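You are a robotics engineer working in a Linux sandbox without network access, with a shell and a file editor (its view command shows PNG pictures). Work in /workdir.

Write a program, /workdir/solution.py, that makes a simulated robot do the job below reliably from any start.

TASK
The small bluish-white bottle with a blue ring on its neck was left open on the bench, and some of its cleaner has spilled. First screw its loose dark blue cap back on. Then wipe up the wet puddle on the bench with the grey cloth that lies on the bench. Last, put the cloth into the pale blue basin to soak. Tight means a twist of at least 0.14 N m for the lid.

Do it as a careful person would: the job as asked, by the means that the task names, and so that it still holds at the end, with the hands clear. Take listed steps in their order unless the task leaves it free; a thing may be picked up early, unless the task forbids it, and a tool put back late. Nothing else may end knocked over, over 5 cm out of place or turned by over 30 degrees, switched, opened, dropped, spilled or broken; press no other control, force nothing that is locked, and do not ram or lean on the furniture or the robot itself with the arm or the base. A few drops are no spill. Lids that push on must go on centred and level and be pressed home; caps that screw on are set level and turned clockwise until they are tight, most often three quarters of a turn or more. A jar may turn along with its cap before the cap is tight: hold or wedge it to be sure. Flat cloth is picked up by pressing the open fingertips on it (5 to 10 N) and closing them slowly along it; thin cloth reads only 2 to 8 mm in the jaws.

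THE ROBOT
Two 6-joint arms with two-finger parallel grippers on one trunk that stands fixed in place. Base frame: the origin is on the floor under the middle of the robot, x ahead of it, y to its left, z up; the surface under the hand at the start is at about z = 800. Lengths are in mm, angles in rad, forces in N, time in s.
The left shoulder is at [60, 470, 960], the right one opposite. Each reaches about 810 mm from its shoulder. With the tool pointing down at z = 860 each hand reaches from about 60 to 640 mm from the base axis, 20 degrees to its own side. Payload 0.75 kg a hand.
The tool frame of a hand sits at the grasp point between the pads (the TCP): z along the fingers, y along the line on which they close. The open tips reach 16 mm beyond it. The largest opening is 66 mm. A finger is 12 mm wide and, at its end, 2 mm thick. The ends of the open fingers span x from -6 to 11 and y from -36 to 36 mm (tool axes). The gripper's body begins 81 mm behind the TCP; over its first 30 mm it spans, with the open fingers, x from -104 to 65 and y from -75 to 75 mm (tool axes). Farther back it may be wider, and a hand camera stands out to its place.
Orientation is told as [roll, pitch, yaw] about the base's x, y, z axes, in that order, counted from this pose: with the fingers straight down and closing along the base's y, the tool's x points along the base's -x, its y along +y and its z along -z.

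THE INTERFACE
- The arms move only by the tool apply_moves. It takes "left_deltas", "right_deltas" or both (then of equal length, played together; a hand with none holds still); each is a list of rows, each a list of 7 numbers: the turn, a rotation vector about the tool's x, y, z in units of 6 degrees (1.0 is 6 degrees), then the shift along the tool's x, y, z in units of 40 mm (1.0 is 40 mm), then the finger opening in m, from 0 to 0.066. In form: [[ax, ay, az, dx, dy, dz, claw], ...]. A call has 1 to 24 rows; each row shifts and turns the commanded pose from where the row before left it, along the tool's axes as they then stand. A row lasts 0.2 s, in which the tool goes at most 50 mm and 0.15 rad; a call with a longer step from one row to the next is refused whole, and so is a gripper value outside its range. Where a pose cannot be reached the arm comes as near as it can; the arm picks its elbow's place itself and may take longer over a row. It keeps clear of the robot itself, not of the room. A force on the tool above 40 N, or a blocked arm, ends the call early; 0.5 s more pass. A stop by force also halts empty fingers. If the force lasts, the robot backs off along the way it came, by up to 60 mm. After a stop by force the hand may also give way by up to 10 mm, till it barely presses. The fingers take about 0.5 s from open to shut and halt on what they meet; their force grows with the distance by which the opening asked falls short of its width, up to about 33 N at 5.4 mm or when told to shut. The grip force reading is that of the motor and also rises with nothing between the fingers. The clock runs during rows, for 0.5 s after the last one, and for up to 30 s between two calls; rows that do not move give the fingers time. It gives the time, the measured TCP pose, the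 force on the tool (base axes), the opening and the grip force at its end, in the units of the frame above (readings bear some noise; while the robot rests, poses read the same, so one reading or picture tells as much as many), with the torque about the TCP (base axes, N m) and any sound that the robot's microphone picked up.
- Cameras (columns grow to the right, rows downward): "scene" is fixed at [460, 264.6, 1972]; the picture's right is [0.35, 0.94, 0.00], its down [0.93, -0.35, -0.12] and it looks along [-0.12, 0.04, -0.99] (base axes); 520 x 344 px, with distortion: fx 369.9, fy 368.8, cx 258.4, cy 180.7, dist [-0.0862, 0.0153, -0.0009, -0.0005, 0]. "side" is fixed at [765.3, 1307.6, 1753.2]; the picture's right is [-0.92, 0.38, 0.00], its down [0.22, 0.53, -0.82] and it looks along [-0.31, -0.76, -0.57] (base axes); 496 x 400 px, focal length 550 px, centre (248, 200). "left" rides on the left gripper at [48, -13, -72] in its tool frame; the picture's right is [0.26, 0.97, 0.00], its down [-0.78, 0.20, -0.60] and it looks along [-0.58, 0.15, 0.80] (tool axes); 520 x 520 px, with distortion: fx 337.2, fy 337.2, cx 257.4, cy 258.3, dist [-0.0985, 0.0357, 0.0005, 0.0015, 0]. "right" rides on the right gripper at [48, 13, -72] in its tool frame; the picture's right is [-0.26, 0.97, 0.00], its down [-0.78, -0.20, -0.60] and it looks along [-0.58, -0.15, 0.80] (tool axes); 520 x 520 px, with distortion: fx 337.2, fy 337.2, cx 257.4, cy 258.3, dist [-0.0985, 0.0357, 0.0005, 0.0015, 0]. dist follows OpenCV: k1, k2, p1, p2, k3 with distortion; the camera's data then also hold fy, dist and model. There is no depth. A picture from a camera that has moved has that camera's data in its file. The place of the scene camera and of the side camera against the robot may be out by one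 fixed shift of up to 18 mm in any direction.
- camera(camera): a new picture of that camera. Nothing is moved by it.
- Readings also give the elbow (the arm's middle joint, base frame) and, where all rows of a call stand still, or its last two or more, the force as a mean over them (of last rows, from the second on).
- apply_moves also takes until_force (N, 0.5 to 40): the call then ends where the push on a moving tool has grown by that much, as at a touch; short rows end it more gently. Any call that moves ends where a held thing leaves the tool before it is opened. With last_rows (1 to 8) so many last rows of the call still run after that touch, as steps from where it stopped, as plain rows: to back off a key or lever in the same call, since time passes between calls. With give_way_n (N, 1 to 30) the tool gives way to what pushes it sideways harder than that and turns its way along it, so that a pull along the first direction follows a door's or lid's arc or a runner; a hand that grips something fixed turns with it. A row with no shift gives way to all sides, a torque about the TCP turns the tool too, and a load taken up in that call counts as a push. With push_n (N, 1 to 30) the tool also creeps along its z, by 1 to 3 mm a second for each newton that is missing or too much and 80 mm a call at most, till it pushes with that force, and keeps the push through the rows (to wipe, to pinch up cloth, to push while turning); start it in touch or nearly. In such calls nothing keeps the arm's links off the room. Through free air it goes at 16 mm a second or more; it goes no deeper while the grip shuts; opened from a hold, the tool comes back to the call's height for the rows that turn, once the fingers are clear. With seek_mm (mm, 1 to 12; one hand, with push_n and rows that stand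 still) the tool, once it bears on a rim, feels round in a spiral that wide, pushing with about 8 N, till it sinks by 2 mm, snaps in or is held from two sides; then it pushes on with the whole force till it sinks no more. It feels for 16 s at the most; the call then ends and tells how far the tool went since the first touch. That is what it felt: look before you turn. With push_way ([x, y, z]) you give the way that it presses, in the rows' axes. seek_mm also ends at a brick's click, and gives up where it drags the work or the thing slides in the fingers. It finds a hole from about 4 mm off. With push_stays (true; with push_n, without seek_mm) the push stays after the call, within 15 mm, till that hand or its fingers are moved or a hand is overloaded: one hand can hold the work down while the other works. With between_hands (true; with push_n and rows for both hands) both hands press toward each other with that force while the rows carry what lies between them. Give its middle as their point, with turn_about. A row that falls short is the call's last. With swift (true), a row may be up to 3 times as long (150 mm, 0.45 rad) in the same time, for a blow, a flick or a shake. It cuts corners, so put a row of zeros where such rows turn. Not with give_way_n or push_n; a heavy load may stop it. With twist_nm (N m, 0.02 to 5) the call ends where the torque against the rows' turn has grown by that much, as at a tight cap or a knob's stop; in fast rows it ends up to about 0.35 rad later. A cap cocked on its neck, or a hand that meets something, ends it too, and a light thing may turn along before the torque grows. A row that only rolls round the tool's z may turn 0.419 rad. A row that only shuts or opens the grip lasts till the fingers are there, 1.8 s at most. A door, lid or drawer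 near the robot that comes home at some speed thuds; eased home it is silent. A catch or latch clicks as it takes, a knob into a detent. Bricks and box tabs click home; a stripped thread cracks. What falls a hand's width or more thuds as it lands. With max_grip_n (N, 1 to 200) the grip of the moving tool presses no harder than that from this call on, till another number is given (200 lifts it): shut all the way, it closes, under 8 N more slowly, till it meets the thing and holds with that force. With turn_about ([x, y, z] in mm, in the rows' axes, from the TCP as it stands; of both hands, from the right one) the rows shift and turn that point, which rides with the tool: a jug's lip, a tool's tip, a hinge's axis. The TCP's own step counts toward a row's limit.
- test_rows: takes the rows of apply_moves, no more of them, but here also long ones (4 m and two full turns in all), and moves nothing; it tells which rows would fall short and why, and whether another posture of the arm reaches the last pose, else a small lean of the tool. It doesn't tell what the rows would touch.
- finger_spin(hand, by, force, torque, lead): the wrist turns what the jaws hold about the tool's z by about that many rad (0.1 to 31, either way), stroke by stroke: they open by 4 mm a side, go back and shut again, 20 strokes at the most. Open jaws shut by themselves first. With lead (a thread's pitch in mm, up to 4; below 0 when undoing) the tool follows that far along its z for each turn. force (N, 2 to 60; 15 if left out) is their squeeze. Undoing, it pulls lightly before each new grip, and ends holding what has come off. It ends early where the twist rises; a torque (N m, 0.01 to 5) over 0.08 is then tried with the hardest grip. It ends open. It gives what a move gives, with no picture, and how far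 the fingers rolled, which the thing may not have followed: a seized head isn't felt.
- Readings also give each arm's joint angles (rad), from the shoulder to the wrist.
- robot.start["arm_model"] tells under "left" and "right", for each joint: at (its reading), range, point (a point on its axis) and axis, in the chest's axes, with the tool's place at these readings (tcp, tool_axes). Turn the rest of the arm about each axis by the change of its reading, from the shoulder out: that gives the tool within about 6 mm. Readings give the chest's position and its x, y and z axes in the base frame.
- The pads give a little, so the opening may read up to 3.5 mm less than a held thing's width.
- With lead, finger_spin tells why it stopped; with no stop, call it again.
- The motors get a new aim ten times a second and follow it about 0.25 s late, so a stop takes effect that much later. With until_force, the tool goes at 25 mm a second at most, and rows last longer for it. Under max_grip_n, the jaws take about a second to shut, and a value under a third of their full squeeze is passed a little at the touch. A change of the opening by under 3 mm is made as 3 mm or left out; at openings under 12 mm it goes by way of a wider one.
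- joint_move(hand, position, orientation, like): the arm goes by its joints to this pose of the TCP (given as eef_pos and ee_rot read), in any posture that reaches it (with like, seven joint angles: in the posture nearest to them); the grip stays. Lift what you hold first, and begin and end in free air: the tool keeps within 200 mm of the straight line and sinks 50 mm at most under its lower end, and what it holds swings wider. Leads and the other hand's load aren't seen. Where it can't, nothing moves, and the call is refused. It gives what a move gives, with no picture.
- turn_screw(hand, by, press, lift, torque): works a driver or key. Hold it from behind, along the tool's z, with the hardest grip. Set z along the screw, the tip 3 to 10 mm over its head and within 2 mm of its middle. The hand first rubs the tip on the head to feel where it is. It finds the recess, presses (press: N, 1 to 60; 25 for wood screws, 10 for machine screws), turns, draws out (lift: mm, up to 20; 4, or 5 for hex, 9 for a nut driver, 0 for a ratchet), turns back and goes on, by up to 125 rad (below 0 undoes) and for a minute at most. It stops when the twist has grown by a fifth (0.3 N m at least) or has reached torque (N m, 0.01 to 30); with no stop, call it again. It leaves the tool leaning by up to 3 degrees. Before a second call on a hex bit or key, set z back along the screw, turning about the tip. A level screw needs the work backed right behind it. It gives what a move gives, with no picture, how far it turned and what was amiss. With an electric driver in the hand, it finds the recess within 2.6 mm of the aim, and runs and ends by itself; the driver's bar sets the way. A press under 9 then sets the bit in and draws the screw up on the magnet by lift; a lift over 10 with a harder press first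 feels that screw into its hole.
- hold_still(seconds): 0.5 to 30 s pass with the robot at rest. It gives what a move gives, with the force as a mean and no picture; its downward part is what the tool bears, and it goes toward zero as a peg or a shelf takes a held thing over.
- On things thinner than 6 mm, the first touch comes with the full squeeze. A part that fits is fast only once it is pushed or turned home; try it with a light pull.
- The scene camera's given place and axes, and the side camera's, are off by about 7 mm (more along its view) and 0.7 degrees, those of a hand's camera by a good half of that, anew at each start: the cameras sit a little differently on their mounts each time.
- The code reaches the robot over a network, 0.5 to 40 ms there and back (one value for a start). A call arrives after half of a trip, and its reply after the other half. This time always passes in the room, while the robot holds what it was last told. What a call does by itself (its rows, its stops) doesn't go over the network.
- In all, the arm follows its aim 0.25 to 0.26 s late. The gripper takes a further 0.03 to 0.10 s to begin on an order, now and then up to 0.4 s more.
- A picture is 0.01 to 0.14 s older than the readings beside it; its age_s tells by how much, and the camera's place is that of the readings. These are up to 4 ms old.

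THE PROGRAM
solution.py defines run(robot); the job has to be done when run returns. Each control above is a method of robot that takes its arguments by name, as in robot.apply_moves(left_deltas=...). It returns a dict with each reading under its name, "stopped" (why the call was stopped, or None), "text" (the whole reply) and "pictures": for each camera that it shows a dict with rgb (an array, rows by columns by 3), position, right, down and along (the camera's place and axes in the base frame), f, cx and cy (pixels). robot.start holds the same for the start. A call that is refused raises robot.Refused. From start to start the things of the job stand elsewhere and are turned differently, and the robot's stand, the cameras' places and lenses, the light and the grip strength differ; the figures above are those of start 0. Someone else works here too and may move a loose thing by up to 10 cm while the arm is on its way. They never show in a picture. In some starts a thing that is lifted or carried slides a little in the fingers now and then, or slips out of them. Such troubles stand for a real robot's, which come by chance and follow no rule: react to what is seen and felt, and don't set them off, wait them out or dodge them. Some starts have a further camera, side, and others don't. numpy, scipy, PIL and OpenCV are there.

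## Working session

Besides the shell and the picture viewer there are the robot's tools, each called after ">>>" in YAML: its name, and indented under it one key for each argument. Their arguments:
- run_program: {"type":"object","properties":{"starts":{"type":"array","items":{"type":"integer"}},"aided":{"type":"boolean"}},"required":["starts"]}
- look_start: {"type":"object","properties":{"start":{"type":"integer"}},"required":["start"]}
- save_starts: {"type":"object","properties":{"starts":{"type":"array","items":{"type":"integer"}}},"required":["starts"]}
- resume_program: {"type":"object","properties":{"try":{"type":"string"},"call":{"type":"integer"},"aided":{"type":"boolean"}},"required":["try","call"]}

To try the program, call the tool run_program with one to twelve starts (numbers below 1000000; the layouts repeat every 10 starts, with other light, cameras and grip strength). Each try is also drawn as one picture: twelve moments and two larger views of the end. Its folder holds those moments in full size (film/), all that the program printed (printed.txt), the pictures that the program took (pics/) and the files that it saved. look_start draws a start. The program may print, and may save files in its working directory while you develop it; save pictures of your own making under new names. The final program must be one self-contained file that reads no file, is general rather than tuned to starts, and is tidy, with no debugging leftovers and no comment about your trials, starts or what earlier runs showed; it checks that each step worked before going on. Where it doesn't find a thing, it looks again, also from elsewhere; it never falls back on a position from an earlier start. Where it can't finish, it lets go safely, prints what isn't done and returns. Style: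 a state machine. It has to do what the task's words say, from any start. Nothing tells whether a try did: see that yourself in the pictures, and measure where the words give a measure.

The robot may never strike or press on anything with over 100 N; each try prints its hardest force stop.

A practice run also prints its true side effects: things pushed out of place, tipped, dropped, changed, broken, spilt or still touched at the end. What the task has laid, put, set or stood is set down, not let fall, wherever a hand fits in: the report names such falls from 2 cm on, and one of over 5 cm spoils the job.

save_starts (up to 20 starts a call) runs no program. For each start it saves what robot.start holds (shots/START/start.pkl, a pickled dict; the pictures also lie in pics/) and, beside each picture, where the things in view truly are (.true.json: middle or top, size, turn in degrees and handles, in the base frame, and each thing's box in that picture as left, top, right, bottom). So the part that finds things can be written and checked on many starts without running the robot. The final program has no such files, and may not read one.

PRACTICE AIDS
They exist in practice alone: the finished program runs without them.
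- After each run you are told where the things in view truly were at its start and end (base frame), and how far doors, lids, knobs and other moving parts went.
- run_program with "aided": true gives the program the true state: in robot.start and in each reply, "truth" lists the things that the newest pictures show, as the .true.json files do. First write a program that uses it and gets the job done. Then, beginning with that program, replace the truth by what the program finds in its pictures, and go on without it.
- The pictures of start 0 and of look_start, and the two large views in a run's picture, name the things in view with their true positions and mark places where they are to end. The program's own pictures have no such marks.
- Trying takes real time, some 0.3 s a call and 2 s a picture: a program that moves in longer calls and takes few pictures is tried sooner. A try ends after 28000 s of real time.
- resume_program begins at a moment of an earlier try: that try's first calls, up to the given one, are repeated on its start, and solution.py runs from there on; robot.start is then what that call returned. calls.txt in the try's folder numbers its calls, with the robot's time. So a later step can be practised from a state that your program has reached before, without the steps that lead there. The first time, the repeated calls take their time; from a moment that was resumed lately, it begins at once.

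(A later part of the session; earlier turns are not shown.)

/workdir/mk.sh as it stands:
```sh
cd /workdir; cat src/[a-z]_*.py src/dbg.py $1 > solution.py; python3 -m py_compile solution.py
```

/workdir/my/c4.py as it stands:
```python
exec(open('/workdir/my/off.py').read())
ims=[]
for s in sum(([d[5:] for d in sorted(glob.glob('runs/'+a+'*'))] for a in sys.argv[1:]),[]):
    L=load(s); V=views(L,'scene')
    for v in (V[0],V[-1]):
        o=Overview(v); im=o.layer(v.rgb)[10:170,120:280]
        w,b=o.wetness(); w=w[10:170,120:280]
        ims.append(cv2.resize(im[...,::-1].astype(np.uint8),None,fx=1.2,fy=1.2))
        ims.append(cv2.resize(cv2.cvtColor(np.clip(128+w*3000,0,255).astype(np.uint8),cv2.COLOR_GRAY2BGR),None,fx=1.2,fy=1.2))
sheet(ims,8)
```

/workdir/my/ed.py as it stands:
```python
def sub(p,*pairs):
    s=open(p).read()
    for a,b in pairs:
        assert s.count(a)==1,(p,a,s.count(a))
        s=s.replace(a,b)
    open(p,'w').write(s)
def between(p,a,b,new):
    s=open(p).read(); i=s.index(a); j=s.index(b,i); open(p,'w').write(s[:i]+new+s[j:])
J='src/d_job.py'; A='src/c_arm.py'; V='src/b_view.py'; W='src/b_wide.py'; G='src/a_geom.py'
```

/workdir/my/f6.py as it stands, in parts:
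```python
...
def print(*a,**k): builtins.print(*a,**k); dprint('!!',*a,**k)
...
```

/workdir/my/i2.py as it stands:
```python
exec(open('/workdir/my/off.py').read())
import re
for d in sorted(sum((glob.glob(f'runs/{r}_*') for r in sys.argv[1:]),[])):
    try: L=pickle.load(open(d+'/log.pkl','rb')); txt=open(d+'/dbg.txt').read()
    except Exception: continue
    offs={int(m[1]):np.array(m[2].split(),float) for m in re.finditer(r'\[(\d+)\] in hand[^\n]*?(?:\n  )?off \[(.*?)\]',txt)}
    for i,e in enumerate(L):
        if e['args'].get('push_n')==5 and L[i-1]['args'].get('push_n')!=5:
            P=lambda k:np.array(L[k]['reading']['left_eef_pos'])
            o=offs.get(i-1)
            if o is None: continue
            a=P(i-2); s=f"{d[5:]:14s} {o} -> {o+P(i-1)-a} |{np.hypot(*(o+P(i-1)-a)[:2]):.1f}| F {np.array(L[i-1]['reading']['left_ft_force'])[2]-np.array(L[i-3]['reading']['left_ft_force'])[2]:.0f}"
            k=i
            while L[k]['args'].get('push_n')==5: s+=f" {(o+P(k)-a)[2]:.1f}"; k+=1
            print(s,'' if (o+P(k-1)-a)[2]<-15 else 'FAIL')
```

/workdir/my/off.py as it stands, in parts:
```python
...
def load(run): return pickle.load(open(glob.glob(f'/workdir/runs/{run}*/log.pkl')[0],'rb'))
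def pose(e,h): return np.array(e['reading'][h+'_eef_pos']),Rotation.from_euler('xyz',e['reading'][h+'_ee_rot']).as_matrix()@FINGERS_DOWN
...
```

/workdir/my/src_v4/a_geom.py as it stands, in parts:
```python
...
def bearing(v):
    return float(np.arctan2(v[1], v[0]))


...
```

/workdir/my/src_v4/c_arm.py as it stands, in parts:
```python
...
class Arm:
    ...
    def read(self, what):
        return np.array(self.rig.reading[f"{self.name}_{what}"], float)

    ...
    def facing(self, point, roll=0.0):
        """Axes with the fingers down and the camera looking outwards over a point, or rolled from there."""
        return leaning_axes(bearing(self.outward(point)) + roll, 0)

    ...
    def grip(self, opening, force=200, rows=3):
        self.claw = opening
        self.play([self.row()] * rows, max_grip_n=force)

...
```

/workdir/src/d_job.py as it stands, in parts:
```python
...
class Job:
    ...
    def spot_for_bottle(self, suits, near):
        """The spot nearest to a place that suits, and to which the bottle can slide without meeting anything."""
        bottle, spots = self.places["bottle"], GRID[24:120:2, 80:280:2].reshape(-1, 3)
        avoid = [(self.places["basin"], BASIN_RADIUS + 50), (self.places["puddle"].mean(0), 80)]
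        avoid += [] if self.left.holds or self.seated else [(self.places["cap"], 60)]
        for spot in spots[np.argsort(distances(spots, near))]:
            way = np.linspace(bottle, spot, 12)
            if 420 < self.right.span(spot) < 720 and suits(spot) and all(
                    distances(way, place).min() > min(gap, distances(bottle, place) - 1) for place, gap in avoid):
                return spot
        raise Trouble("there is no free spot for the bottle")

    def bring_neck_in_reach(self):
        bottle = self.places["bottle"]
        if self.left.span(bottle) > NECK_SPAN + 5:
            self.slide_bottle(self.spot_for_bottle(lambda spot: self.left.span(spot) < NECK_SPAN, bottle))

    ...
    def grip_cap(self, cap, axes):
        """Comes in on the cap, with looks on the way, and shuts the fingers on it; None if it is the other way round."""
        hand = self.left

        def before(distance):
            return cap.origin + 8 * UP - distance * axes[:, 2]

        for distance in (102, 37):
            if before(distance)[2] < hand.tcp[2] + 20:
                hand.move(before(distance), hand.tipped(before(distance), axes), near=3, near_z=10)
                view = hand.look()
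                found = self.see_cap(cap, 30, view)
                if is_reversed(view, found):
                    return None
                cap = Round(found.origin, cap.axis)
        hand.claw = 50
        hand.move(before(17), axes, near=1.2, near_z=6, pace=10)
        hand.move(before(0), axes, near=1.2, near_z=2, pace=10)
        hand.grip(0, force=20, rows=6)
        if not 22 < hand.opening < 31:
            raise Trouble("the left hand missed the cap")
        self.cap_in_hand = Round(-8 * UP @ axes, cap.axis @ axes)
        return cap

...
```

>>> run_program:
  starts: [30,31,34,35,37,39]
  aided: true

```text
start 30: the program ran to its end; ended at 124 s after 96 calls; force stops 0; side effects: tile wash is still touched; tile wash/cap is still touched; picture: runs/031_start30/film.png
truly, at the start (base frame, mm): tile wash bottle middle [286.0, 29.0, 891.0], turned -147.0 degrees; square grey cloth middle [519.0, -43.0, 818.0], its own corners [[547.0, 30.0, 803.0], [478.0, -51.0, 803.0], [532.0, -193.0, 803.0], [433.0, -22.0, 804.0]], 33% lying open; pale blue basin middle [469.0, 518.0, 866.0], turned -18.0 degrees; lid middle [310.0, 170.0, 814.0], turned -90.0 degrees
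truly, at the end (base frame, mm): tile wash bottle middle [289.0, 30.0, 892.0], turned -147.0 degrees; square grey cloth middle [519.0, -43.0, 818.0], its own corners [[547.0, 30.0, 803.0], [478.0, -51.0, 803.0], [532.0, -193.0, 803.0], [433.0, -22.0, 804.0]], 33% lying open; pale blue basin middle [469.0, 518.0, 866.0], turned -18.0 degrees; lid middle [288.0, 30.0, 976.0], turned 9.0 degrees
push 1 [1.8 1.2]
push 2 [1.9 0.9]
push 3 [2.4 1.1]
push 4 [2.8 0.7]
seated 4 -1

start 31: the program ran to its end; ended at 113 s after 84 calls; force stops 0; side effects: tile wash is still touched; tile wash/cap is still touched; picture: runs/031_start31/film.png
truly, at the start (base frame, mm): tile wash bottle middle [297.0, 35.0, 891.0], turned -106.0 degrees; square grey cloth middle [519.0, -93.0, 818.0], its own corners [[547.0, -20.0, 803.0], [478.0, -101.0, 803.0], [532.0, -242.0, 803.0], [433.0, -72.0, 804.0]], 33% lying open; pale blue basin middle [479.0, 462.0, 866.0], turned -11.0 degrees; lid middle [310.0, 120.0, 814.0], turned -90.0 degrees
truly, at the end (base frame, mm): tile wash bottle middle [276.0, 31.0, 892.0], turned -107.0 degrees; square grey cloth middle [519.0, -93.0, 818.0], its own corners [[547.0, -20.0, 803.0], [478.0, -101.0, 803.0], [532.0, -242.0, 803.0], [433.0, -72.0, 804.0]], 33% lying open; pale blue basin middle [479.0, 462.0, 866.0], turned -11.0 degrees; lid middle [276.0, 31.0, 976.0], turned -65.0 degrees
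push 1 [ 0.9 -0.5]
push 2 [ 0.  -0.8]
push 3 [ 0.1 -0.8]
push 4 [ 0.  -0.5]
seated 4 -1

start 34: the program ran to its end; ended at 128 s after 100 calls; force stops 0; side effects: tile wash is still touched; tile wash/cap is still touched; picture: runs/031_start34/film.png
truly, at the start (base frame, mm): tile wash bottle middle [289.0, 17.0, 891.0], turned 124.0 degrees; square grey cloth middle [569.0, -93.0, 818.0], its own corners [[597.0, -20.0, 803.0], [528.0, -101.0, 803.0], [582.0, -243.0, 803.0], [483.0, -72.0, 804.0]], 33% lying open; pale blue basin middle [424.0, 459.0, 866.0], turned -99.0 degrees; lid middle [360.0, 120.0, 814.0], turned -90.0 degrees
truly, at the end (base frame, mm): tile wash bottle middle [287.0, 20.0, 892.0], turned 126.0 degrees; square grey cloth middle [569.0, -93.0, 818.0], its own corners [[597.0, -20.0, 803.0], [528.0, -101.0, 803.0], [582.0, -243.0, 803.0], [483.0, -72.0, 804.0]], 33% lying open; pale blue basin middle [424.0, 459.0, 866.0], turned -99.0 degrees; lid middle [287.0, 21.0, 976.0], turned -26.0 degrees
truly, parts that move: yellow bench drawer slides from 0 (shut) to 330 (open) mm: 0 at the start, 0 to 0 on the way, 0 at the end; green bench drawer slides from 0 (shut) to 330 (open) mm: 0 at the start, 0 to 0 on the way, 0 at the end
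push 1 [-0.8  1. ]
push 2 [-0.7  0.9]
push 3 [1.6 0. ]
push 4 [ 1.9 -0.1]
push 5 [ 1.6 -0.2]
seated 5 -1

start 35: the program ran to its end; ended at 116 s after 89 calls; force stops 0; side effects: tile wash is still touched; tile wash/cap is still touched; picture: runs/031_start35/film.png
truly, at the start (base frame, mm): tile wash bottle middle [314.0, 76.0, 891.0], turned 118.0 degrees; square grey cloth middle [519.0, -43.0, 818.0], its own corners [[547.0, 30.0, 803.0], [478.0, -51.0, 803.0], [532.0, -192.0, 803.0], [433.0, -22.0, 804.0]], 33% lying open; pale blue basin middle [511.0, 402.0, 866.0], turned -91.0 degrees; lid middle [310.0, 170.0, 814.0], turned -90.0 degrees
truly, at the end (base frame, mm): tile wash bottle middle [313.0, 49.0, 891.0], turned 118.0 degrees; square grey cloth middle [519.0, -43.0, 818.0], its own corners [[547.0, 30.0, 803.0], [478.0, -51.0, 803.0], [532.0, -192.0, 803.0], [433.0, -22.0, 804.0]], 33% lying open; pale blue basin middle [511.0, 402.0, 866.0], turned -91.0 degrees; lid middle [313.0, 49.0, 975.0], turned -122.0 degrees
push 1 [ 1.2 -0.8]
push 2 [ 1.  -0.7]
push 3 [ 1.4 -0.8]
push 4 [ 1.4 -0.7]
seated 4 -1

start 37: the program ran to its end; ended at 125 s after 97 calls; force stops 0; side effects: tile wash was pushed out of place; tile wash is still touched; tile wash/cap is still touched; picture: runs/031_start37/film.png
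truly, at the start (base frame, mm): tile wash bottle middle [381.0, -53.0, 891.0], turned -20.0 degrees; square grey cloth middle [519.0, -93.0, 818.0], its own corners [[547.0, -20.0, 803.0], [478.0, -101.0, 803.0], [532.0, -242.0, 803.0], [433.0, -72.0, 804.0]], 33% lying open; pale blue basin middle [426.0, 436.0, 866.0], turned -175.0 degrees; lid middle [310.0, 120.0, 814.0], turned -90.0 degrees
truly, at the end (base frame, mm): tile wash bottle middle [335.0, 46.0, 892.0], turned -22.0 degrees; square grey cloth middle [519.0, -93.0, 818.0], its own corners [[547.0, -20.0, 803.0], [478.0, -101.0, 803.0], [532.0, -242.0, 803.0], [433.0, -72.0, 804.0]], 33% lying open; pale blue basin middle [426.0, 436.0, 866.0], turned -175.0 degrees; lid middle [334.0, 46.0, 976.0], turned 16.0 degrees
push 1 [ 2.8 -0.3]
push 2 [ 2.4 -0.1]
push 3 [ 2.5 -0. ]
push 4 [ 3.2 -0.8]
seated 4 -1

start 39: the program ran to its end; ended at 115 s after 88 calls; force stops 0; side effects: tile wash is still touched; tile wash/cap is still touched; picture: runs/031_start39/film.png
truly, at the start (base frame, mm): tile wash bottle middle [328.0, 17.0, 891.0], turned 3.0 degrees; square grey cloth middle [569.0, -43.0, 818.0], its own corners [[597.0, 30.0, 803.0], [528.0, -51.0, 803.0], [582.0, -192.0, 803.0], [483.0, -22.0, 804.0]], 33% lying open; pale blue basin middle [464.0, 461.0, 866.0], turned 179.0 degrees; lid middle [360.0, 170.0, 814.0], turned -90.0 degrees
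truly, at the end (base frame, mm): tile wash bottle middle [310.0, 41.0, 892.0], turned 2.0 degrees; square grey cloth middle [569.0, -43.0, 818.0], its own corners [[597.0, 30.0, 803.0], [528.0, -51.0, 803.0], [582.0, -192.0, 803.0], [483.0, -22.0, 804.0]], 33% lying open; pale blue basin middle [464.0, 461.0, 866.0], turned 179.0 degrees; lid middle [310.0, 41.0, 976.0], turned 2.0 degrees
truly, parts that move: yellow bench drawer slides from 0 (shut) to 330 (open) mm: 0 at the start, 0 to 0 on the way, 0 at the end; green bench drawer slides from 0 (shut) to 330 (open) mm: 0 at the start, 0 to 0 on the way, 0 at the end
push 1 [1.2 0.5]
push 2 [2.2 0.4]
push 3 [ 3.6 -0.4]
push 4 [ 3.8 -0.5]
seated 4 1
```

```bash
cd /workdir; python3 - <<'E'
exec(open('my/ed.py').read())
sub(J,("""        hand = self.left
        self.bring_neck_in_reach()
        axes = hand.facing(self.places["bottle"], 2.3)
""","""        hand = self.left
        hand.grip(0)
        self.bring_neck_in_reach()
        axes = hand.facing(self.places["bottle"], 2.3)
"""),
("""        avoid += [] if self.left.holds or self.seated else [(self.places["cap"], 60)]
""","""        if "cap" in self.places.sightings and not (self.left.holds or self.seated):
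            avoid.append((self.places["cap"], 60))
"""))
E
cp -r src my/src_v5; sh mk.sh my/full.py
```

```text
(no output)
```

>>> run_program:
  starts: [114,115,116,117,118,119,120,121,122,2004,2005,2006]

```text
start 114: the program ran to its end; ended at 165 s after 105 calls; force stops 0; side effects: none; picture: runs/032_start114/film.png
truly, at the start (base frame, mm): tile wash bottle middle [289.0, 17.0, 891.0], turned 124.0 degrees; square grey cloth middle [569.0, -93.0, 818.0], its own corners [[597.0, -20.0, 803.0], [528.0, -101.0, 803.0], [582.0, -242.0, 803.0], [483.0, -72.0, 804.0]], 33% lying open; pale blue basin middle [424.0, 459.0, 866.0], turned -99.0 degrees; lid middle [360.0, 120.0, 814.0], turned -90.0 degrees
truly, at the end (base frame, mm): tile wash bottle middle [290.0, 24.0, 891.0], turned 138.0 degrees; square grey cloth middle [441.0, 461.0, 830.0], its own corners [[351.0, 482.0, 807.0], [427.0, 416.0, 827.0], [412.0, 432.0, 807.0], [372.0, 463.0, 824.0]], 21% lying open; pale blue basin middle [424.0, 459.0, 866.0], turned -99.0 degrees
truly, parts that move: yellow bench drawer slides from 0 (shut) to 330 (open) mm: 0 at the start, 0 to 0 on the way, 0 at the end; green bench drawer slides from 0 (shut) to 330 (open) mm: 0 at the start, 0 to 0 on the way, 0 at the end; spray bottle trigger turns from 0 (shut) to 20 (open) degrees: -0 at the start, -0 to -0 on the way, -0 at the end
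The job is done.

start 115: the program ran to its end; ended at 157 s after 97 calls; force stops 0; side effects: none; picture: runs/032_start115/film.png
truly, at the start (base frame, mm): tile wash bottle middle [314.0, 76.0, 891.0], turned 118.0 degrees; square grey cloth middle [519.0, -43.0, 818.0], its own corners [[547.0, 30.0, 803.0], [478.0, -51.0, 803.0], [532.0, -192.0, 803.0], [433.0, -22.0, 804.0]], 33% lying open; pale blue basin middle [511.0, 402.0, 866.0], turned -91.0 degrees; lid middle [310.0, 170.0, 814.0], turned -90.0 degrees
truly, at the end (base frame, mm): tile wash bottle middle [294.0, 61.0, 891.0], turned 117.0 degrees; square grey cloth middle [522.0, 401.0, 829.0], its own corners [[444.0, 406.0, 807.0], [511.0, 359.0, 824.0], [516.0, 351.0, 807.0], [445.0, 377.0, 820.0]], 20% lying open; pale blue basin middle [511.0, 402.0, 866.0], turned -91.0 degrees; lid middle [294.0, 61.0, 972.0], turned 114.0 degrees
The job is done.

start 116: the program ran to its end; ended at 168 s after 105 calls; force stops 0; side effects: none; picture: runs/032_start116/film.png
truly, at the start (base frame, mm): tile wash bottle middle [266.0, 71.0, 891.0], turned 10.0 degrees; square grey cloth middle [519.0, -43.0, 818.0], its own corners [[547.0, 30.0, 803.0], [478.0, -51.0, 803.0], [532.0, -192.0, 803.0], [433.0, -22.0, 804.0]], 33% lying open; pale blue basin middle [575.0, 470.0, 866.0], turned -5.0 degrees; lid middle [310.0, 170.0, 814.0], turned -90.0 degrees
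truly, at the end (base frame, mm): tile wash bottle middle [264.0, 73.0, 891.0], turned 10.0 degrees; square grey cloth middle [563.0, 474.0, 827.0], its own corners [[489.0, 496.0, 807.0], [545.0, 418.0, 813.0], [562.0, 467.0, 807.0], [493.0, 423.0, 820.0]], 26% lying open; pale blue basin middle [575.0, 470.0, 866.0], turned -5.0 degrees; lid middle [264.0, 73.0, 972.0], turned -40.0 degrees
truly, parts that move: spray bottle trigger turns from 0 (shut) to 20 (open) degrees: -0 at the start, -0 to -0 on the way, -0 at the end; blue bench drawer slides from 0 (shut) to 330 (open) mm: 0 at the start, 0 to 0 on the way, 0 at the end
The job is done.

start 117: the program ran to its end; ended at 164 s after 95 calls; force stops 0; side effects: none; picture: runs/032_start117/film.png
truly, at the start (base frame, mm): tile wash bottle middle [381.0, -53.0, 891.0], turned -20.0 degrees; square grey cloth middle [519.0, -93.0, 818.0], its own corners [[547.0, -20.0, 803.0], [478.0, -101.0, 803.0], [532.0, -242.0, 803.0], [433.0, -72.0, 804.0]], 33% lying open; pale blue basin middle [426.0, 436.0, 866.0], turned -175.0 degrees; lid middle [310.0, 120.0, 814.0], turned -90.0 degrees
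truly, at the end (base frame, mm): tile wash bottle middle [382.0, -61.0, 891.0], turned -24.0 degrees; square grey cloth middle [449.0, 441.0, 828.0], its own corners [[348.0, 445.0, 807.0], [465.0, 396.0, 807.0], [471.0, 413.0, 807.0], [404.0, 391.0, 808.0]], 25% lying open; pale blue basin middle [426.0, 436.0, 866.0], turned -175.0 degrees
The job is done.

start 118: the program ran to its end; ended at 159 s after 102 calls; force stops 0; side effects: none; picture: runs/032_start118/film.png
truly, at the start (base frame, mm): tile wash bottle middle [322.0, -5.0, 891.0], turned -12.0 degrees; square grey cloth middle [519.0, -93.0, 818.0], its own corners [[547.0, -20.0, 803.0], [478.0, -101.0, 803.0], [532.0, -243.0, 803.0], [433.0, -72.0, 804.0]], 33% lying open; pale blue basin middle [406.0, 482.0, 866.0], turned 8.0 degrees; lid middle [310.0, 120.0, 814.0], turned -90.0 degrees
truly, at the end (base frame, mm): tile wash bottle middle [310.0, -17.0, 891.0], turned -13.0 degrees; square grey cloth middle [419.0, 479.0, 828.0], its own corners [[333.0, 460.0, 807.0], [434.0, 433.0, 821.0], [417.0, 414.0, 807.0], [366.0, 430.0, 817.0]], 24% lying open; pale blue basin middle [406.0, 482.0, 866.0], turned 8.0 degrees
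truly, parts that move: spray bottle trigger turns from 0 (shut) to 20 (open) degrees: -0 at the start, -0 to -0 on the way, -0 at the end
The job is done.

start 119: the program ran to its end; ended at 191 s after 126 calls; force stops 0; side effects: none; picture: runs/032_start119/film.png
truly, at the start (base frame, mm): tile wash bottle middle [328.0, 17.0, 891.0], turned 3.0 degrees; square grey cloth middle [569.0, -43.0, 818.0], its own corners [[597.0, 30.0, 803.0], [528.0, -51.0, 803.0], [582.0, -192.0, 803.0], [483.0, -22.0, 804.0]], 33% lying open; pale blue basin middle [464.0, 461.0, 866.0], turned 179.0 degrees; lid middle [360.0, 170.0, 814.0], turned -90.0 degrees
truly, at the end (base frame, mm): tile wash bottle middle [328.0, 16.0, 891.0], turned 5.0 degrees; square grey cloth middle [466.0, 457.0, 828.0], its own corners [[382.0, 433.0, 807.0], [479.0, 419.0, 829.0], [463.0, 392.0, 807.0], [402.0, 418.0, 827.0]], 24% lying open; pale blue basin middle [464.0, 461.0, 866.0], turned 179.0 degrees
truly, parts that move: yellow bench drawer slides from 0 (shut) to 330 (open) mm: 0 at the start, 0 to 0 on the way, 0 at the end; green bench drawer slides from 0 (shut) to 330 (open) mm: 0 at the start, 0 to 0 on the way, 0 at the end; spray bottle trigger turns from 0 (shut) to 20 (open) degrees: -0 at the start, -0 to -0 on the way, -0 at the end
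The job is done.

start 120: the program ran to its end; ended at 161 s after 105 calls; force stops 0; side effects: none; picture: runs/032_start120/film.png
truly, at the start (base frame, mm): tile wash bottle middle [286.0, 29.0, 891.0], turned -147.0 degrees; square grey cloth middle [519.0, -43.0, 818.0], its own corners [[547.0, 30.0, 803.0], [478.0, -51.0, 803.0], [532.0, -192.0, 803.0], [433.0, -22.0, 804.0]], 33% lying open; pale blue basin middle [469.0, 518.0, 866.0], turned -17.0 degrees; lid middle [310.0, 170.0, 814.0], turned -90.0 degrees
truly, at the end (base frame, mm): tile wash bottle middle [291.0, 31.0, 891.0], turned -152.0 degrees; square grey cloth middle [492.0, 525.0, 831.0], its own corners [[430.0, 525.0, 807.0], [486.0, 486.0, 820.0], [488.0, 457.0, 807.0], [416.0, 488.0, 820.0]], 21% lying open; pale blue basin middle [469.0, 518.0, 866.0], turned -17.0 degrees
truly, parts that move: spray bottle trigger turns from 0 (shut) to 20 (open) degrees: -0 at the start, -0 to -0 on the way, -0 at the end; blue bench drawer slides from 0 (shut) to 330 (open) mm: 0 at the start, 0 to 0 on the way, 0 at the end
The job is done.

start 121: the program ran to its end; ended at 170 s after 112 calls; force stops 0; side effects: none; picture: runs/032_start121/film.png
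truly, at the start (base frame, mm): tile wash bottle middle [297.0, 35.0, 891.0], turned -106.0 degrees; square grey cloth middle [519.0, -93.0, 818.0], its own corners [[547.0, -20.0, 803.0], [478.0, -101.0, 803.0], [532.0, -242.0, 803.0], [433.0, -72.0, 804.0]], 33% lying open; pale blue basin middle [479.0, 462.0, 866.0], turned -11.0 degrees; lid middle [310.0, 120.0, 814.0], turned -90.0 degrees
truly, at the end (base frame, mm): tile wash bottle middle [285.0, 27.0, 891.0], turned -110.0 degrees; square grey cloth middle [484.0, 440.0, 827.0], its own corners [[386.0, 436.0, 807.0], [487.0, 396.0, 825.0], [491.0, 373.0, 807.0], [416.0, 399.0, 814.0]], 25% lying open; pale blue basin middle [479.0, 462.0, 866.0], turned -11.0 degrees
truly, parts that move: spray bottle trigger turns from 0 (shut) to 20 (open) degrees: -0 at the start, -0 to -0 on the way, -0 at the end
The job is done.

start 122: the program ran to its end; ended at 165 s after 105 calls; force stops 0; side effects: none; picture: runs/032_start122/film.png
truly, at the start (base frame, mm): tile wash bottle middle [300.0, 9.0, 891.0], turned -25.0 degrees; square grey cloth middle [519.0, -93.0, 818.0], its own corners [[547.0, -20.0, 803.0], [478.0, -101.0, 803.0], [532.0, -242.0, 803.0], [433.0, -72.0, 804.0]], 33% lying open; pale blue basin middle [441.0, 473.0, 866.0], turned -114.0 degrees; lid middle [310.0, 120.0, 814.0], turned -90.0 degrees
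truly, at the end (base frame, mm): tile wash bottle middle [294.0, 5.0, 891.0], turned -15.0 degrees; square grey cloth middle [444.0, 452.0, 827.0], its own corners [[345.0, 445.0, 807.0], [454.0, 408.0, 831.0], [432.0, 391.0, 807.0], [377.0, 408.0, 819.0]], 26% lying open; pale blue basin middle [441.0, 473.0, 866.0], turned -114.0 degrees
truly, parts that move: spray bottle trigger turns from 0 (shut) to 20 (open) degrees: -0 at the start, -0 to -0 on the way, -0 at the end
The job is done.

start 2004: the program ran to its end; ended at 164 s after 96 calls; force stops 0; side effects: none; picture: runs/032_start2004/film.png
truly, at the start (base frame, mm): tile wash bottle middle [289.0, 17.0, 891.0], turned 124.0 degrees; square grey cloth middle [569.0, -93.0, 818.0], its own corners [[597.0, -20.0, 803.0], [528.0, -101.0, 803.0], [582.0, -242.0, 803.0], [483.0, -72.0, 804.0]], 33% lying open; pale blue basin middle [424.0, 459.0, 866.0], turned -99.0 degrees; lid middle [360.0, 120.0, 814.0], turned -90.0 degrees
truly, at the end (base frame, mm): tile wash bottle middle [288.0, 19.0, 891.0], turned 123.0 degrees; square grey cloth middle [438.0, 440.0, 829.0], its own corners [[353.0, 488.0, 807.0], [417.0, 395.0, 838.0], [399.0, 418.0, 807.0], [372.0, 454.0, 823.0]], 23% lying open; pale blue basin middle [424.0, 459.0, 866.0], turned -99.0 degrees
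truly, parts that move: yellow bench drawer slides from 0 (shut) to 330 (open) mm: 0 at the start, 0 to 0 on the way, 0 at the end; green bench drawer slides from 0 (shut) to 330 (open) mm: 0 at the start, 0 to 0 on the way, 0 at the end; spray bottle trigger turns from 0 (shut) to 20 (open) degrees: -0 at the start, -0 to -0 on the way, -0 at the end
The job is done.

start 2005: the program ran to its end; ended at 165 s after 106 calls; force stops 0; side effects: none; picture: runs/032_start2005/film.png
truly, at the start (base frame, mm): tile wash bottle middle [314.0, 76.0, 891.0], turned 118.0 degrees; square grey cloth middle [519.0, -43.0, 818.0], its own corners [[547.0, 30.0, 803.0], [478.0, -51.0, 803.0], [532.0, -192.0, 803.0], [433.0, -22.0, 804.0]], 33% lying open; pale blue basin middle [511.0, 402.0, 866.0], turned -91.0 degrees; lid middle [310.0, 170.0, 814.0], turned -90.0 degrees
truly, at the end (base frame, mm): tile wash bottle middle [292.0, 59.0, 891.0], turned 119.0 degrees; square grey cloth middle [505.0, 403.0, 828.0], its own corners [[477.0, 429.0, 807.0], [492.0, 366.0, 812.0], [505.0, 370.0, 807.0], [428.0, 368.0, 820.0]], 21% lying open; pale blue basin middle [511.0, 402.0, 866.0], turned -91.0 degrees; lid middle [292.0, 59.0, 972.0], turned -31.0 degrees
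truly, parts that move: spray bottle trigger turns from 0 (shut) to 20 (open) degrees: -0 at the start, -0 to -0 on the way, -0 at the end
The job is done.

start 2006: the program ran to its end; ended at 173 s after 115 calls; force stops 0; side effects: none; picture: runs/032_start2006/film.png
truly, at the start (base frame, mm): tile wash bottle middle [266.0, 71.0, 891.0], turned 10.0 degrees; square grey cloth middle [519.0, -43.0, 818.0], its own corners [[547.0, 30.0, 803.0], [478.0, -51.0, 803.0], [532.0, -192.0, 803.0], [433.0, -22.0, 804.0]], 33% lying open; pale blue basin middle [575.0, 470.0, 866.0], turned -5.0 degrees; lid middle [310.0, 170.0, 814.0], turned -90.0 degrees
truly, at the end (base frame, mm): tile wash bottle middle [262.0, 76.0, 891.0], turned 18.0 degrees; square grey cloth middle [564.0, 470.0, 828.0], its own corners [[485.0, 469.0, 807.0], [551.0, 428.0, 816.0], [550.0, 436.0, 807.0], [487.0, 439.0, 819.0]], 21% lying open; pale blue basin middle [575.0, 470.0, 866.0], turned -5.0 degrees; lid middle [262.0, 76.0, 972.0], turned -19.0 degrees
The job is done.
```

```bash
cd /workdir; ls runs/032_start114; python3 my/i2.py 032; python3 my/c4.py 032; cat > my/i4.py <<'E'
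exec(open('/workdir/my/off.py').read())
for d in sorted(sum((glob.glob(f'runs/{r}_*') for r in sys.argv[1:]),[])):
    L=pickle.load(open(d+'/log.pkl','rb')); last=None; out=[]
    for i,e in enumerate(L):
        for t in e['reading'].get('truth',[]):
            if t['name'].endswith('wash bottle'):
                if last is not None and abs(t['yaw']-last)>=3: out.append(f"[{i+1}] {t['yaw']-last:+.0f} {[k[:1] for k in e['args'] if 'deltas' in k]}")
                last=t['yaw']
    print(d[5:],*out)
E
python3 my/i4.py 026 027 028 029 030
```

```text
calls.txt
dbg.txt
film
film.png
log.pkl
pics
printed.txt
solution.py
032_start114   [-0.6  0.2  6.5] -> [-0.   0.2 -7.3] |0.2| F -0 -17.3 
032_start115   [-0.1 -0.8  9.8] -> [ 0.5 -1.2 -5.2] |1.3| F -1 -19.1 
032_start116   [ 0.6  0.1 10.1] -> [ 0.5 -0.1 -2.4] |0.5| F 1 -19.9 
032_start117   [-0.5 -0.5  8.7] -> [-0.5 -0.7 -3.8] |0.9| F -2 -20.3 
032_start118   [-0.4 -0.7 10.7] -> [-0.3 -0.8 -6.4] |0.9| F -1 -19.1 
032_start119   [-0.3 -0.   6.7] -> [ 0.6 -0.7 -1.9] |0.9| F 1 -19.9 
032_start120   [ 0.5 -0.2 10.7] -> [ 0.5  0.5 -9.4] |0.7| F -3 -19.8 
032_start121   [-0.1 -0.   4.9] -> [ 0.5  0.3 -5.6] |0.6| F -1 -19.7 
032_start122   [-0.1  0.1  5.7] -> [ 0.6 -0.2 -4.4] |0.6| F -0 -19.0 
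032_start2004  [-0.   0.4  2.4] -> [-0.1  0.2 -4.7] |0.2| F -0 -19.7 
032_start2005  [-0.7 -0.   9. ] -> [-0.1 -0.3 -7.1] |0.3| F 2 -19.5 
032_start2006  [-0.1 -0.  10.2] -> [ 0.4 -0.6 -5.2] |0.7| F 0 -19.9 
026_start21
026_start22
026_start24
026_start25
026_start27
026_start29 [79] +9 ['r']
027_start30
027_start31
027_start32
027_start34
027_start35
027_start36
027_start37
027_start38
027_start39
028_start30
028_start31
028_start32 [76] +4 ['r']
028_start34 [20] +3 ['r']
028_start35
028_start36
028_start37
028_start39
029_start30
029_start31 [106] +3 ['r']
029_start32
029_start34 [19] +6 ['r']
029_start35
029_start36
029_start37
029_start38
029_start39
030_start34
030_start35
030_start38
```

View /workdir/my/a.png

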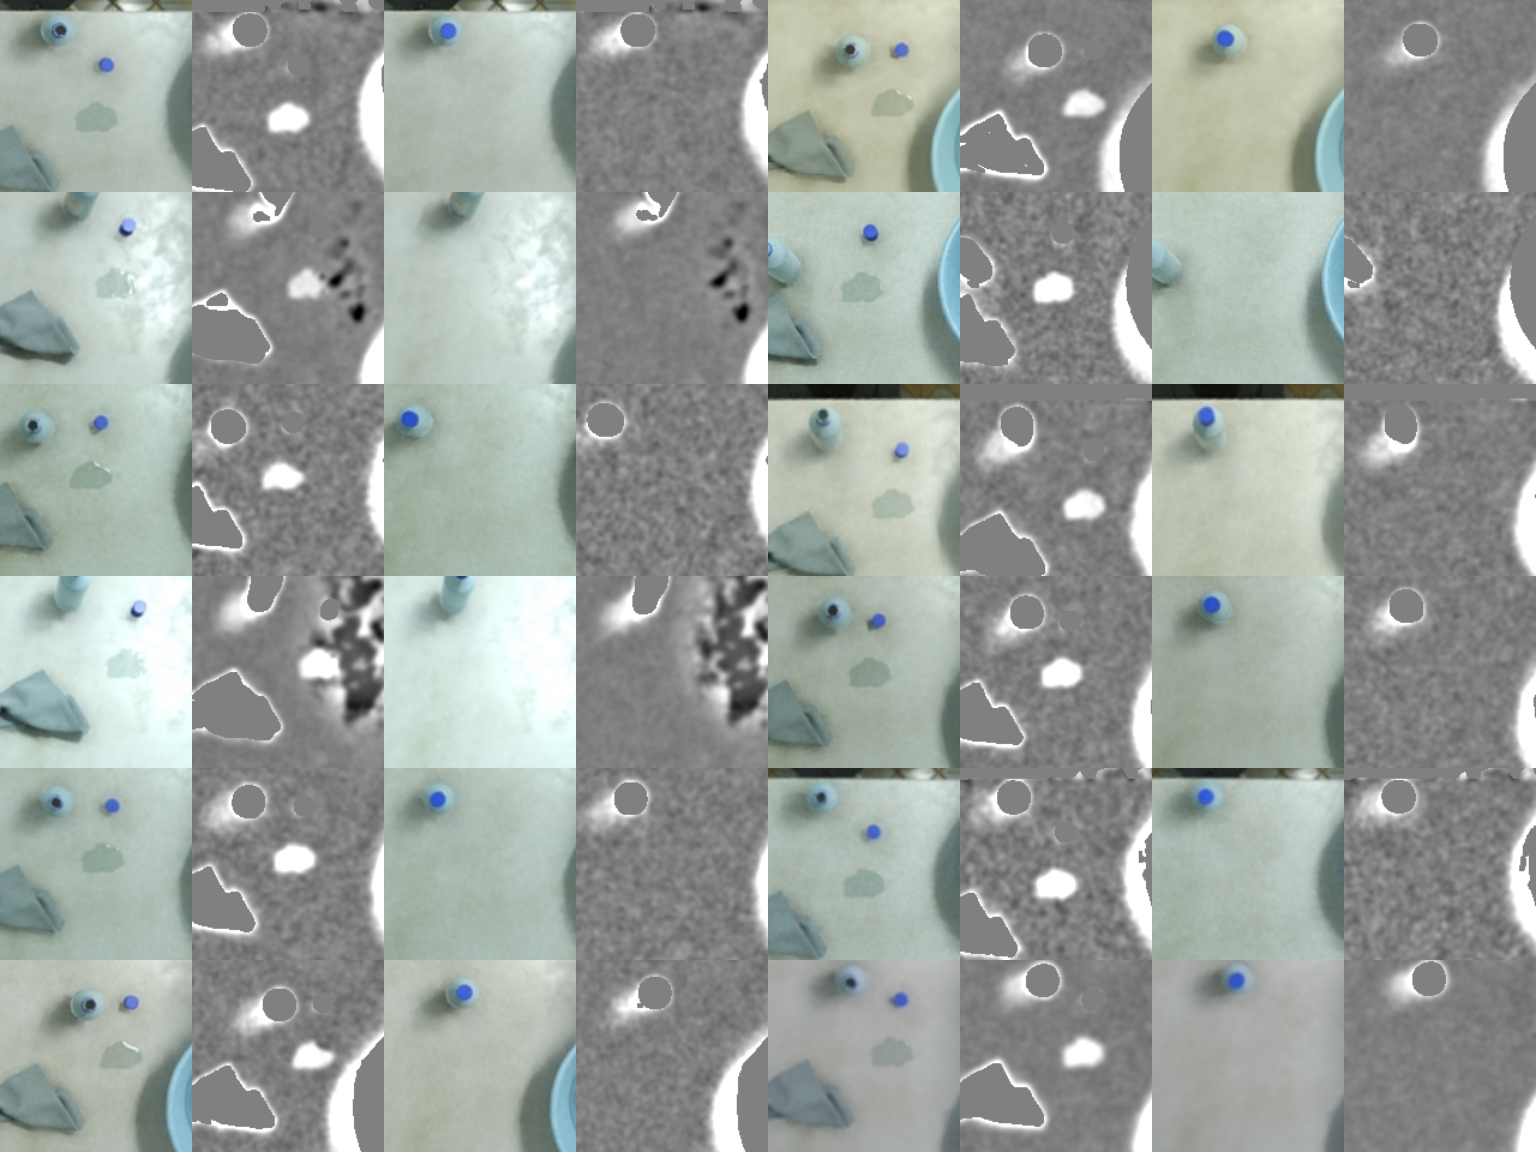

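```bash
cd /workdir; cat > my/i5.py <<'E'
exec(open('/workdir/my/off.py').read())
L=load(sys.argv[1])
for i in range(int(sys.argv[2]),int(sys.argv[3])+1):
    e=L[i-1]; r=e['reading']; t,R=pose(e,'right'); T={x['name']:x for x in r.get('truth',[])}
    b=[(x['centre'],x['yaw'],x['tilt']) for n,x in T.items() if n.endswith('wash bottle')]
    print(i,e['control'],[k[:1]+str(len(v)) for k,v in e['args'].items() if 'deltas' in k],t,'yaw %.1f'%np.degrees(bearing(R[:,2])),'open',r['right_opening'],r['right_grasp_force'],'F',np.array(r['right_ft_force']).round(),b)
E
python3 my/i5.py 026_start29 72 82; python3 my/i5.py 029_start34 12 21; grep -n "==\|find_bottle" runs/032_start114/dbg.txt | cut -c1-200| head -30; python3 my/i5.py 032_start114 8 22;  python3 my/i5.py 032_start114 62 74
```

```text
72 camera [] [310.9  40.1 891.7] yaw 61.2 open 55.1 23.1 F [-1. -1. -1.] [([307.0, 39.0, 892.0], 0.0, 1)]
73 apply_moves ['l1'] [310.9  40.1 891.7] yaw 61.2 open 55.1 23.1 F [-0. -2. -0.] [([307.0, 39.0, 892.0], 0.0, 1)]
74 apply_moves ['l3'] [310.9  40.1 891.7] yaw 61.1 open 55.1 22.8 F [-1. -2. -1.] [([307.0, 39.0, 892.0], 0.0, 1)]
75 joint_move [] [311.   40.2 891.7] yaw 61.2 open 55.1 22.7 F [ 0. -2. -1.] [([307.0, 39.0, 892.0], 0.0, 1)]
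76 apply_moves ['r5'] [330.   21.  891.3] yaw 61.8 open 55.1 23.4 F [ 2. 11. -5.] [([326.0, 19.0, 891.0], 0.0, 0)]
77 apply_moves ['r1'] [332.9  16.3 891.3] yaw 61.8 open 55.1 23.5 F [ 4. 13. -4.] [([329.0, 15.0, 892.0], 1.0, 0)]
78 apply_moves ['r4'] [335.2  12.5 889.7] yaw 61.4 open 66.1 0.0 F [ 4.  7. -3.] [([329.0, 15.0, 891.0], 1.0, 0)]
79 apply_moves ['r5'] [295.  -63.9 900.2] yaw 61.3 open 66.1 0.1 F [  4.  10. -11.] [([328.0, 11.0, 891.0], 10.0, 0)]
80 apply_moves ['r6'] [ 290.9  -70.2 1040.6] yaw 61.1 open 66.1 0.0 F [  2.   1. -11.] [([328.0, 11.0, 891.0], 10.0, 0)]
81 apply_moves ['r3'] [ 260.1 -121.2 1118.3] yaw 61.3 open 66.1 0.0 F [ 5. 12. -0.] [([328.0, 11.0, 891.0], 10.0, 0)]
82 joint_move [] [ 253.1 -469.8 1142.5] yaw 179.9 open 66.1 0.1 F [ 3.  2. -8.] [([328.0, 11.0, 891.0], 10.0, 0)]
12 camera [] [226.1 -71.  907.2] yaw 66.9 open 66.0 0.1 F [ -3. -10.   6.] [([289.0, 17.0, 891.0], 124.0, 0)]
13 apply_moves ['r2'] [246.7 -27.2 896.5] yaw 66.7 open 66.0 0.1 F [-5. -9.  6.] [([289.0, 17.0, 891.0], 124.0, 0)]
14 camera [] [246.7 -27.2 896.5] yaw 66.7 open 66.0 0.1 F [-5. -9.  6.] [([289.0, 17.0, 891.0], 124.0, 0)]
15 apply_moves ['r2'] [261.1   0.3 890.7] yaw 66.2 open 66.0 0.1 F [ -5. -10.   6.] [([289.0, 17.0, 891.0], 124.0, 0)]
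16 apply_moves ['r1'] [263.7  -0.2 890.8] yaw 66.0 open 66.0 0.1 F [-5. -8.  7.] [([289.0, 17.0, 891.0], 124.0, 0)]
17 apply_moves ['r1'] [264.1   0.  891.2] yaw 66.0 open 66.0 0.0 F [-2. -4.  5.] [([289.0, 17.0, 891.0], 124.0, 0)]
18 apply_moves ['r1'] [263.3   0.1 890.4] yaw 66.0 open 66.0 0.2 F [1. 1. 2.] [([289.0, 17.0, 891.0], 124.0, 0)]
19 apply_moves ['r3'] [272.3  23.8 886.4] yaw 66.2 open 66.0 0.0 F [ -4. -12.   5.] [([289.0, 19.0, 891.0], 130.0, 0)]
20 apply_moves ['r1'] [273.5  25.8 886.3] yaw 66.1 open 66.0 0.0 F [ -5. -10.   6.] [([289.0, 19.0, 891.0], 130.0, 0)]
21 apply_moves ['r6'] [274.2  26.6 885.5] yaw 66.0 open 57.5 14.7 F [-2. -6.  6.] [([286.0, 21.0, 892.0], 130.0, 1)]
1:== prepare t=0.0 call=0
2:== survey t=2.6 call=4
4:== hold_bottle t=2.6 call=5
5:  [9] find_bottle (array([267.8,  30.4, 946.6]), array([-1.4,  3. ]), {'ring': 0.99, 'body': 0.95, 'all': 0.96})
6:  [12] find_bottle (array([272. ,  27.6, 953. ]), array([-0.3, -0.1]), {'ring': 1.0, 'body': 0.94, 'all': 0.95})
7:  [14] find_bottle (array([274.8,  26.2, 951.5]), array([-0.4, -0.1]), {'ring': 0.99, 'body': 0.93, 'all': 0.94})
8:== survey t=20.1 call=21
10:== pick_cap t=20.1 call=22
11:  [24] find_bottle (array([294.5,  22.3, 952. ]), array([-3. , -0.6]), {'ring': 0.95, 'body': 0.88, 'mouth': 0.71, 'all': 0.85})
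15:== lift_cap t=43.3 call=38
16:== seat_cap t=46.7 call=40
17:  [43] in hand [1.9 0.  4.4] [ 2.2 -1. ] 26.0  [43] find_bottle (array([289.2,  14.4, 954.7]), array([0.1, 1.7]), {'ring': 0.99, 'body': 0.87, 'mouth': 0.84, 'all': 0.88})
23:== tighten t=63.7 call=53
30:== release_bottle t=86.8 call=65
31:== slide_bottle t=86.8 call=65 [289.5  16.6 800. ]
32:== survey t=95.8 call=70
34:== pick_cloth t=95.8 call=71
36:== wipe t=118.5 call=82
40:== inspect t=149.2 call=94
43:== soak t=153.3 call=97
45:== survey t=165.4 call=104
8 apply_moves ['r1'] [ 218.9 -127.7  913.6] yaw 65.2 open 66.0 0.1 F [-1.  7.  9.] []
9 camera [] [ 218.9 -127.7  913.6] yaw 65.2 open 66.0 0.1 F [-1.  7.  9.] []
10 apply_moves ['r2'] [226.6 -77.  902.9] yaw 66.7 open 66.0 0.2 F [ -2. -10.   6.] []
11 apply_moves ['r1'] [226.6 -71.8 902.8] yaw 66.8 open 66.0 0.0 F [-1. -8.  5.] []
12 camera [] [226.6 -71.8 902.8] yaw 66.8 open 66.0 0.0 F [-1. -8.  5.] []
13 apply_moves ['r2'] [246.9 -26.8 902.8] yaw 66.7 open 66.0 0.1 F [-5. -9.  5.] []
14 camera [] [246.9 -26.8 902.8] yaw 66.7 open 66.0 0.1 F [-5. -9.  5.] []
15 apply_moves ['r2'] [265.4   0.6 889.4] yaw 66.1 open 66.0 0.1 F [-4. -9.  7.] []
16 apply_moves ['r1'] [265.7   0.4 888. ] yaw 65.8 open 66.0 0.0 F [3. 2. 0.] []
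17 apply_moves ['r1'] [263.3  -0.9 885.6] yaw 65.7 open 66.0 0.1 F [ 4.  9. -8.] []
18 apply_moves ['r3'] [271.9  24.5 895.6] yaw 66.2 open 66.0 0.0 F [ -6. -11.   5.] []
19 apply_moves ['r1'] [274.   27.4 886.8] yaw 66.4 open 66.0 0.0 F [ -6. -11.   6.] []
20 apply_moves ['r1'] [274.8  27.1 885.7] yaw 66.0 open 66.0 0.0 F [-4. -7.  7.] []
21 apply_moves ['r6'] [276.5  26.5 885.3] yaw 65.9 open 56.4 15.4 F [-2. -6.  7.] []
22 camera [] [276.5  26.5 885.3] yaw 65.9 open 56.4 15.4 F [-2. -6.  7.] []
62 camera [] [276.6  27.6 885.2] yaw 66.0 open 56.0 24.6 F [1. 2. 0.] []
63 apply_moves ['l1'] [276.6  27.6 885.2] yaw 66.1 open 56.0 24.3 F [0. 2. 2.] []
64 apply_moves ['l3'] [276.5  27.6 885.2] yaw 66.1 open 56.0 24.5 F [1. 1. 1.] []
65 joint_move [] [276.5  27.5 885.2] yaw 66.1 open 56.0 24.6 F [-1.  2.  1.] []
66 apply_moves ['r4'] [276.6  27.6 885.3] yaw 66.1 open 66.0 0.0 F [-2. -1.  3.] []
67 apply_moves ['r5'] [242.1 -52.9 892.4] yaw 66.0 open 66.0 0.1 F [  5.  10. -12.] []
68 apply_moves ['r7'] [ 238.8  -58.  1042. ] yaw 66.2 open 66.0 0.0 F [  0.   1. -11.] []
69 apply_moves ['r3'] [ 220.8 -102.3 1113.3] yaw 66.3 open 66.0 0.0 F [ 2.  6. -5.] []
70 joint_move [] [ 252.7 -469.5 1143. ] yaw -179.8 open 66.0 0.1 F [ 2.  2. -7.] []
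71 camera [] [ 252.7 -469.5 1143. ] yaw -179.8 open 66.0 0.1 F [ 2.  2. -7.] []
72 apply_moves ['l13'] [ 252.5 -469.6 1144.3] yaw -179.8 open 66.0 0.0 F [ 4.  0. -3.] []
73 apply_moves ['l3'] [ 252.4 -469.6 1144.5] yaw -179.8 open 66.0 0.1 F [ 4. -0. -2.] []
74 apply_moves ['l3'] [ 252.4 -469.6 1144.7] yaw -179.8 open 66.0 0.0 F [ 5.  0. -2.] []
```

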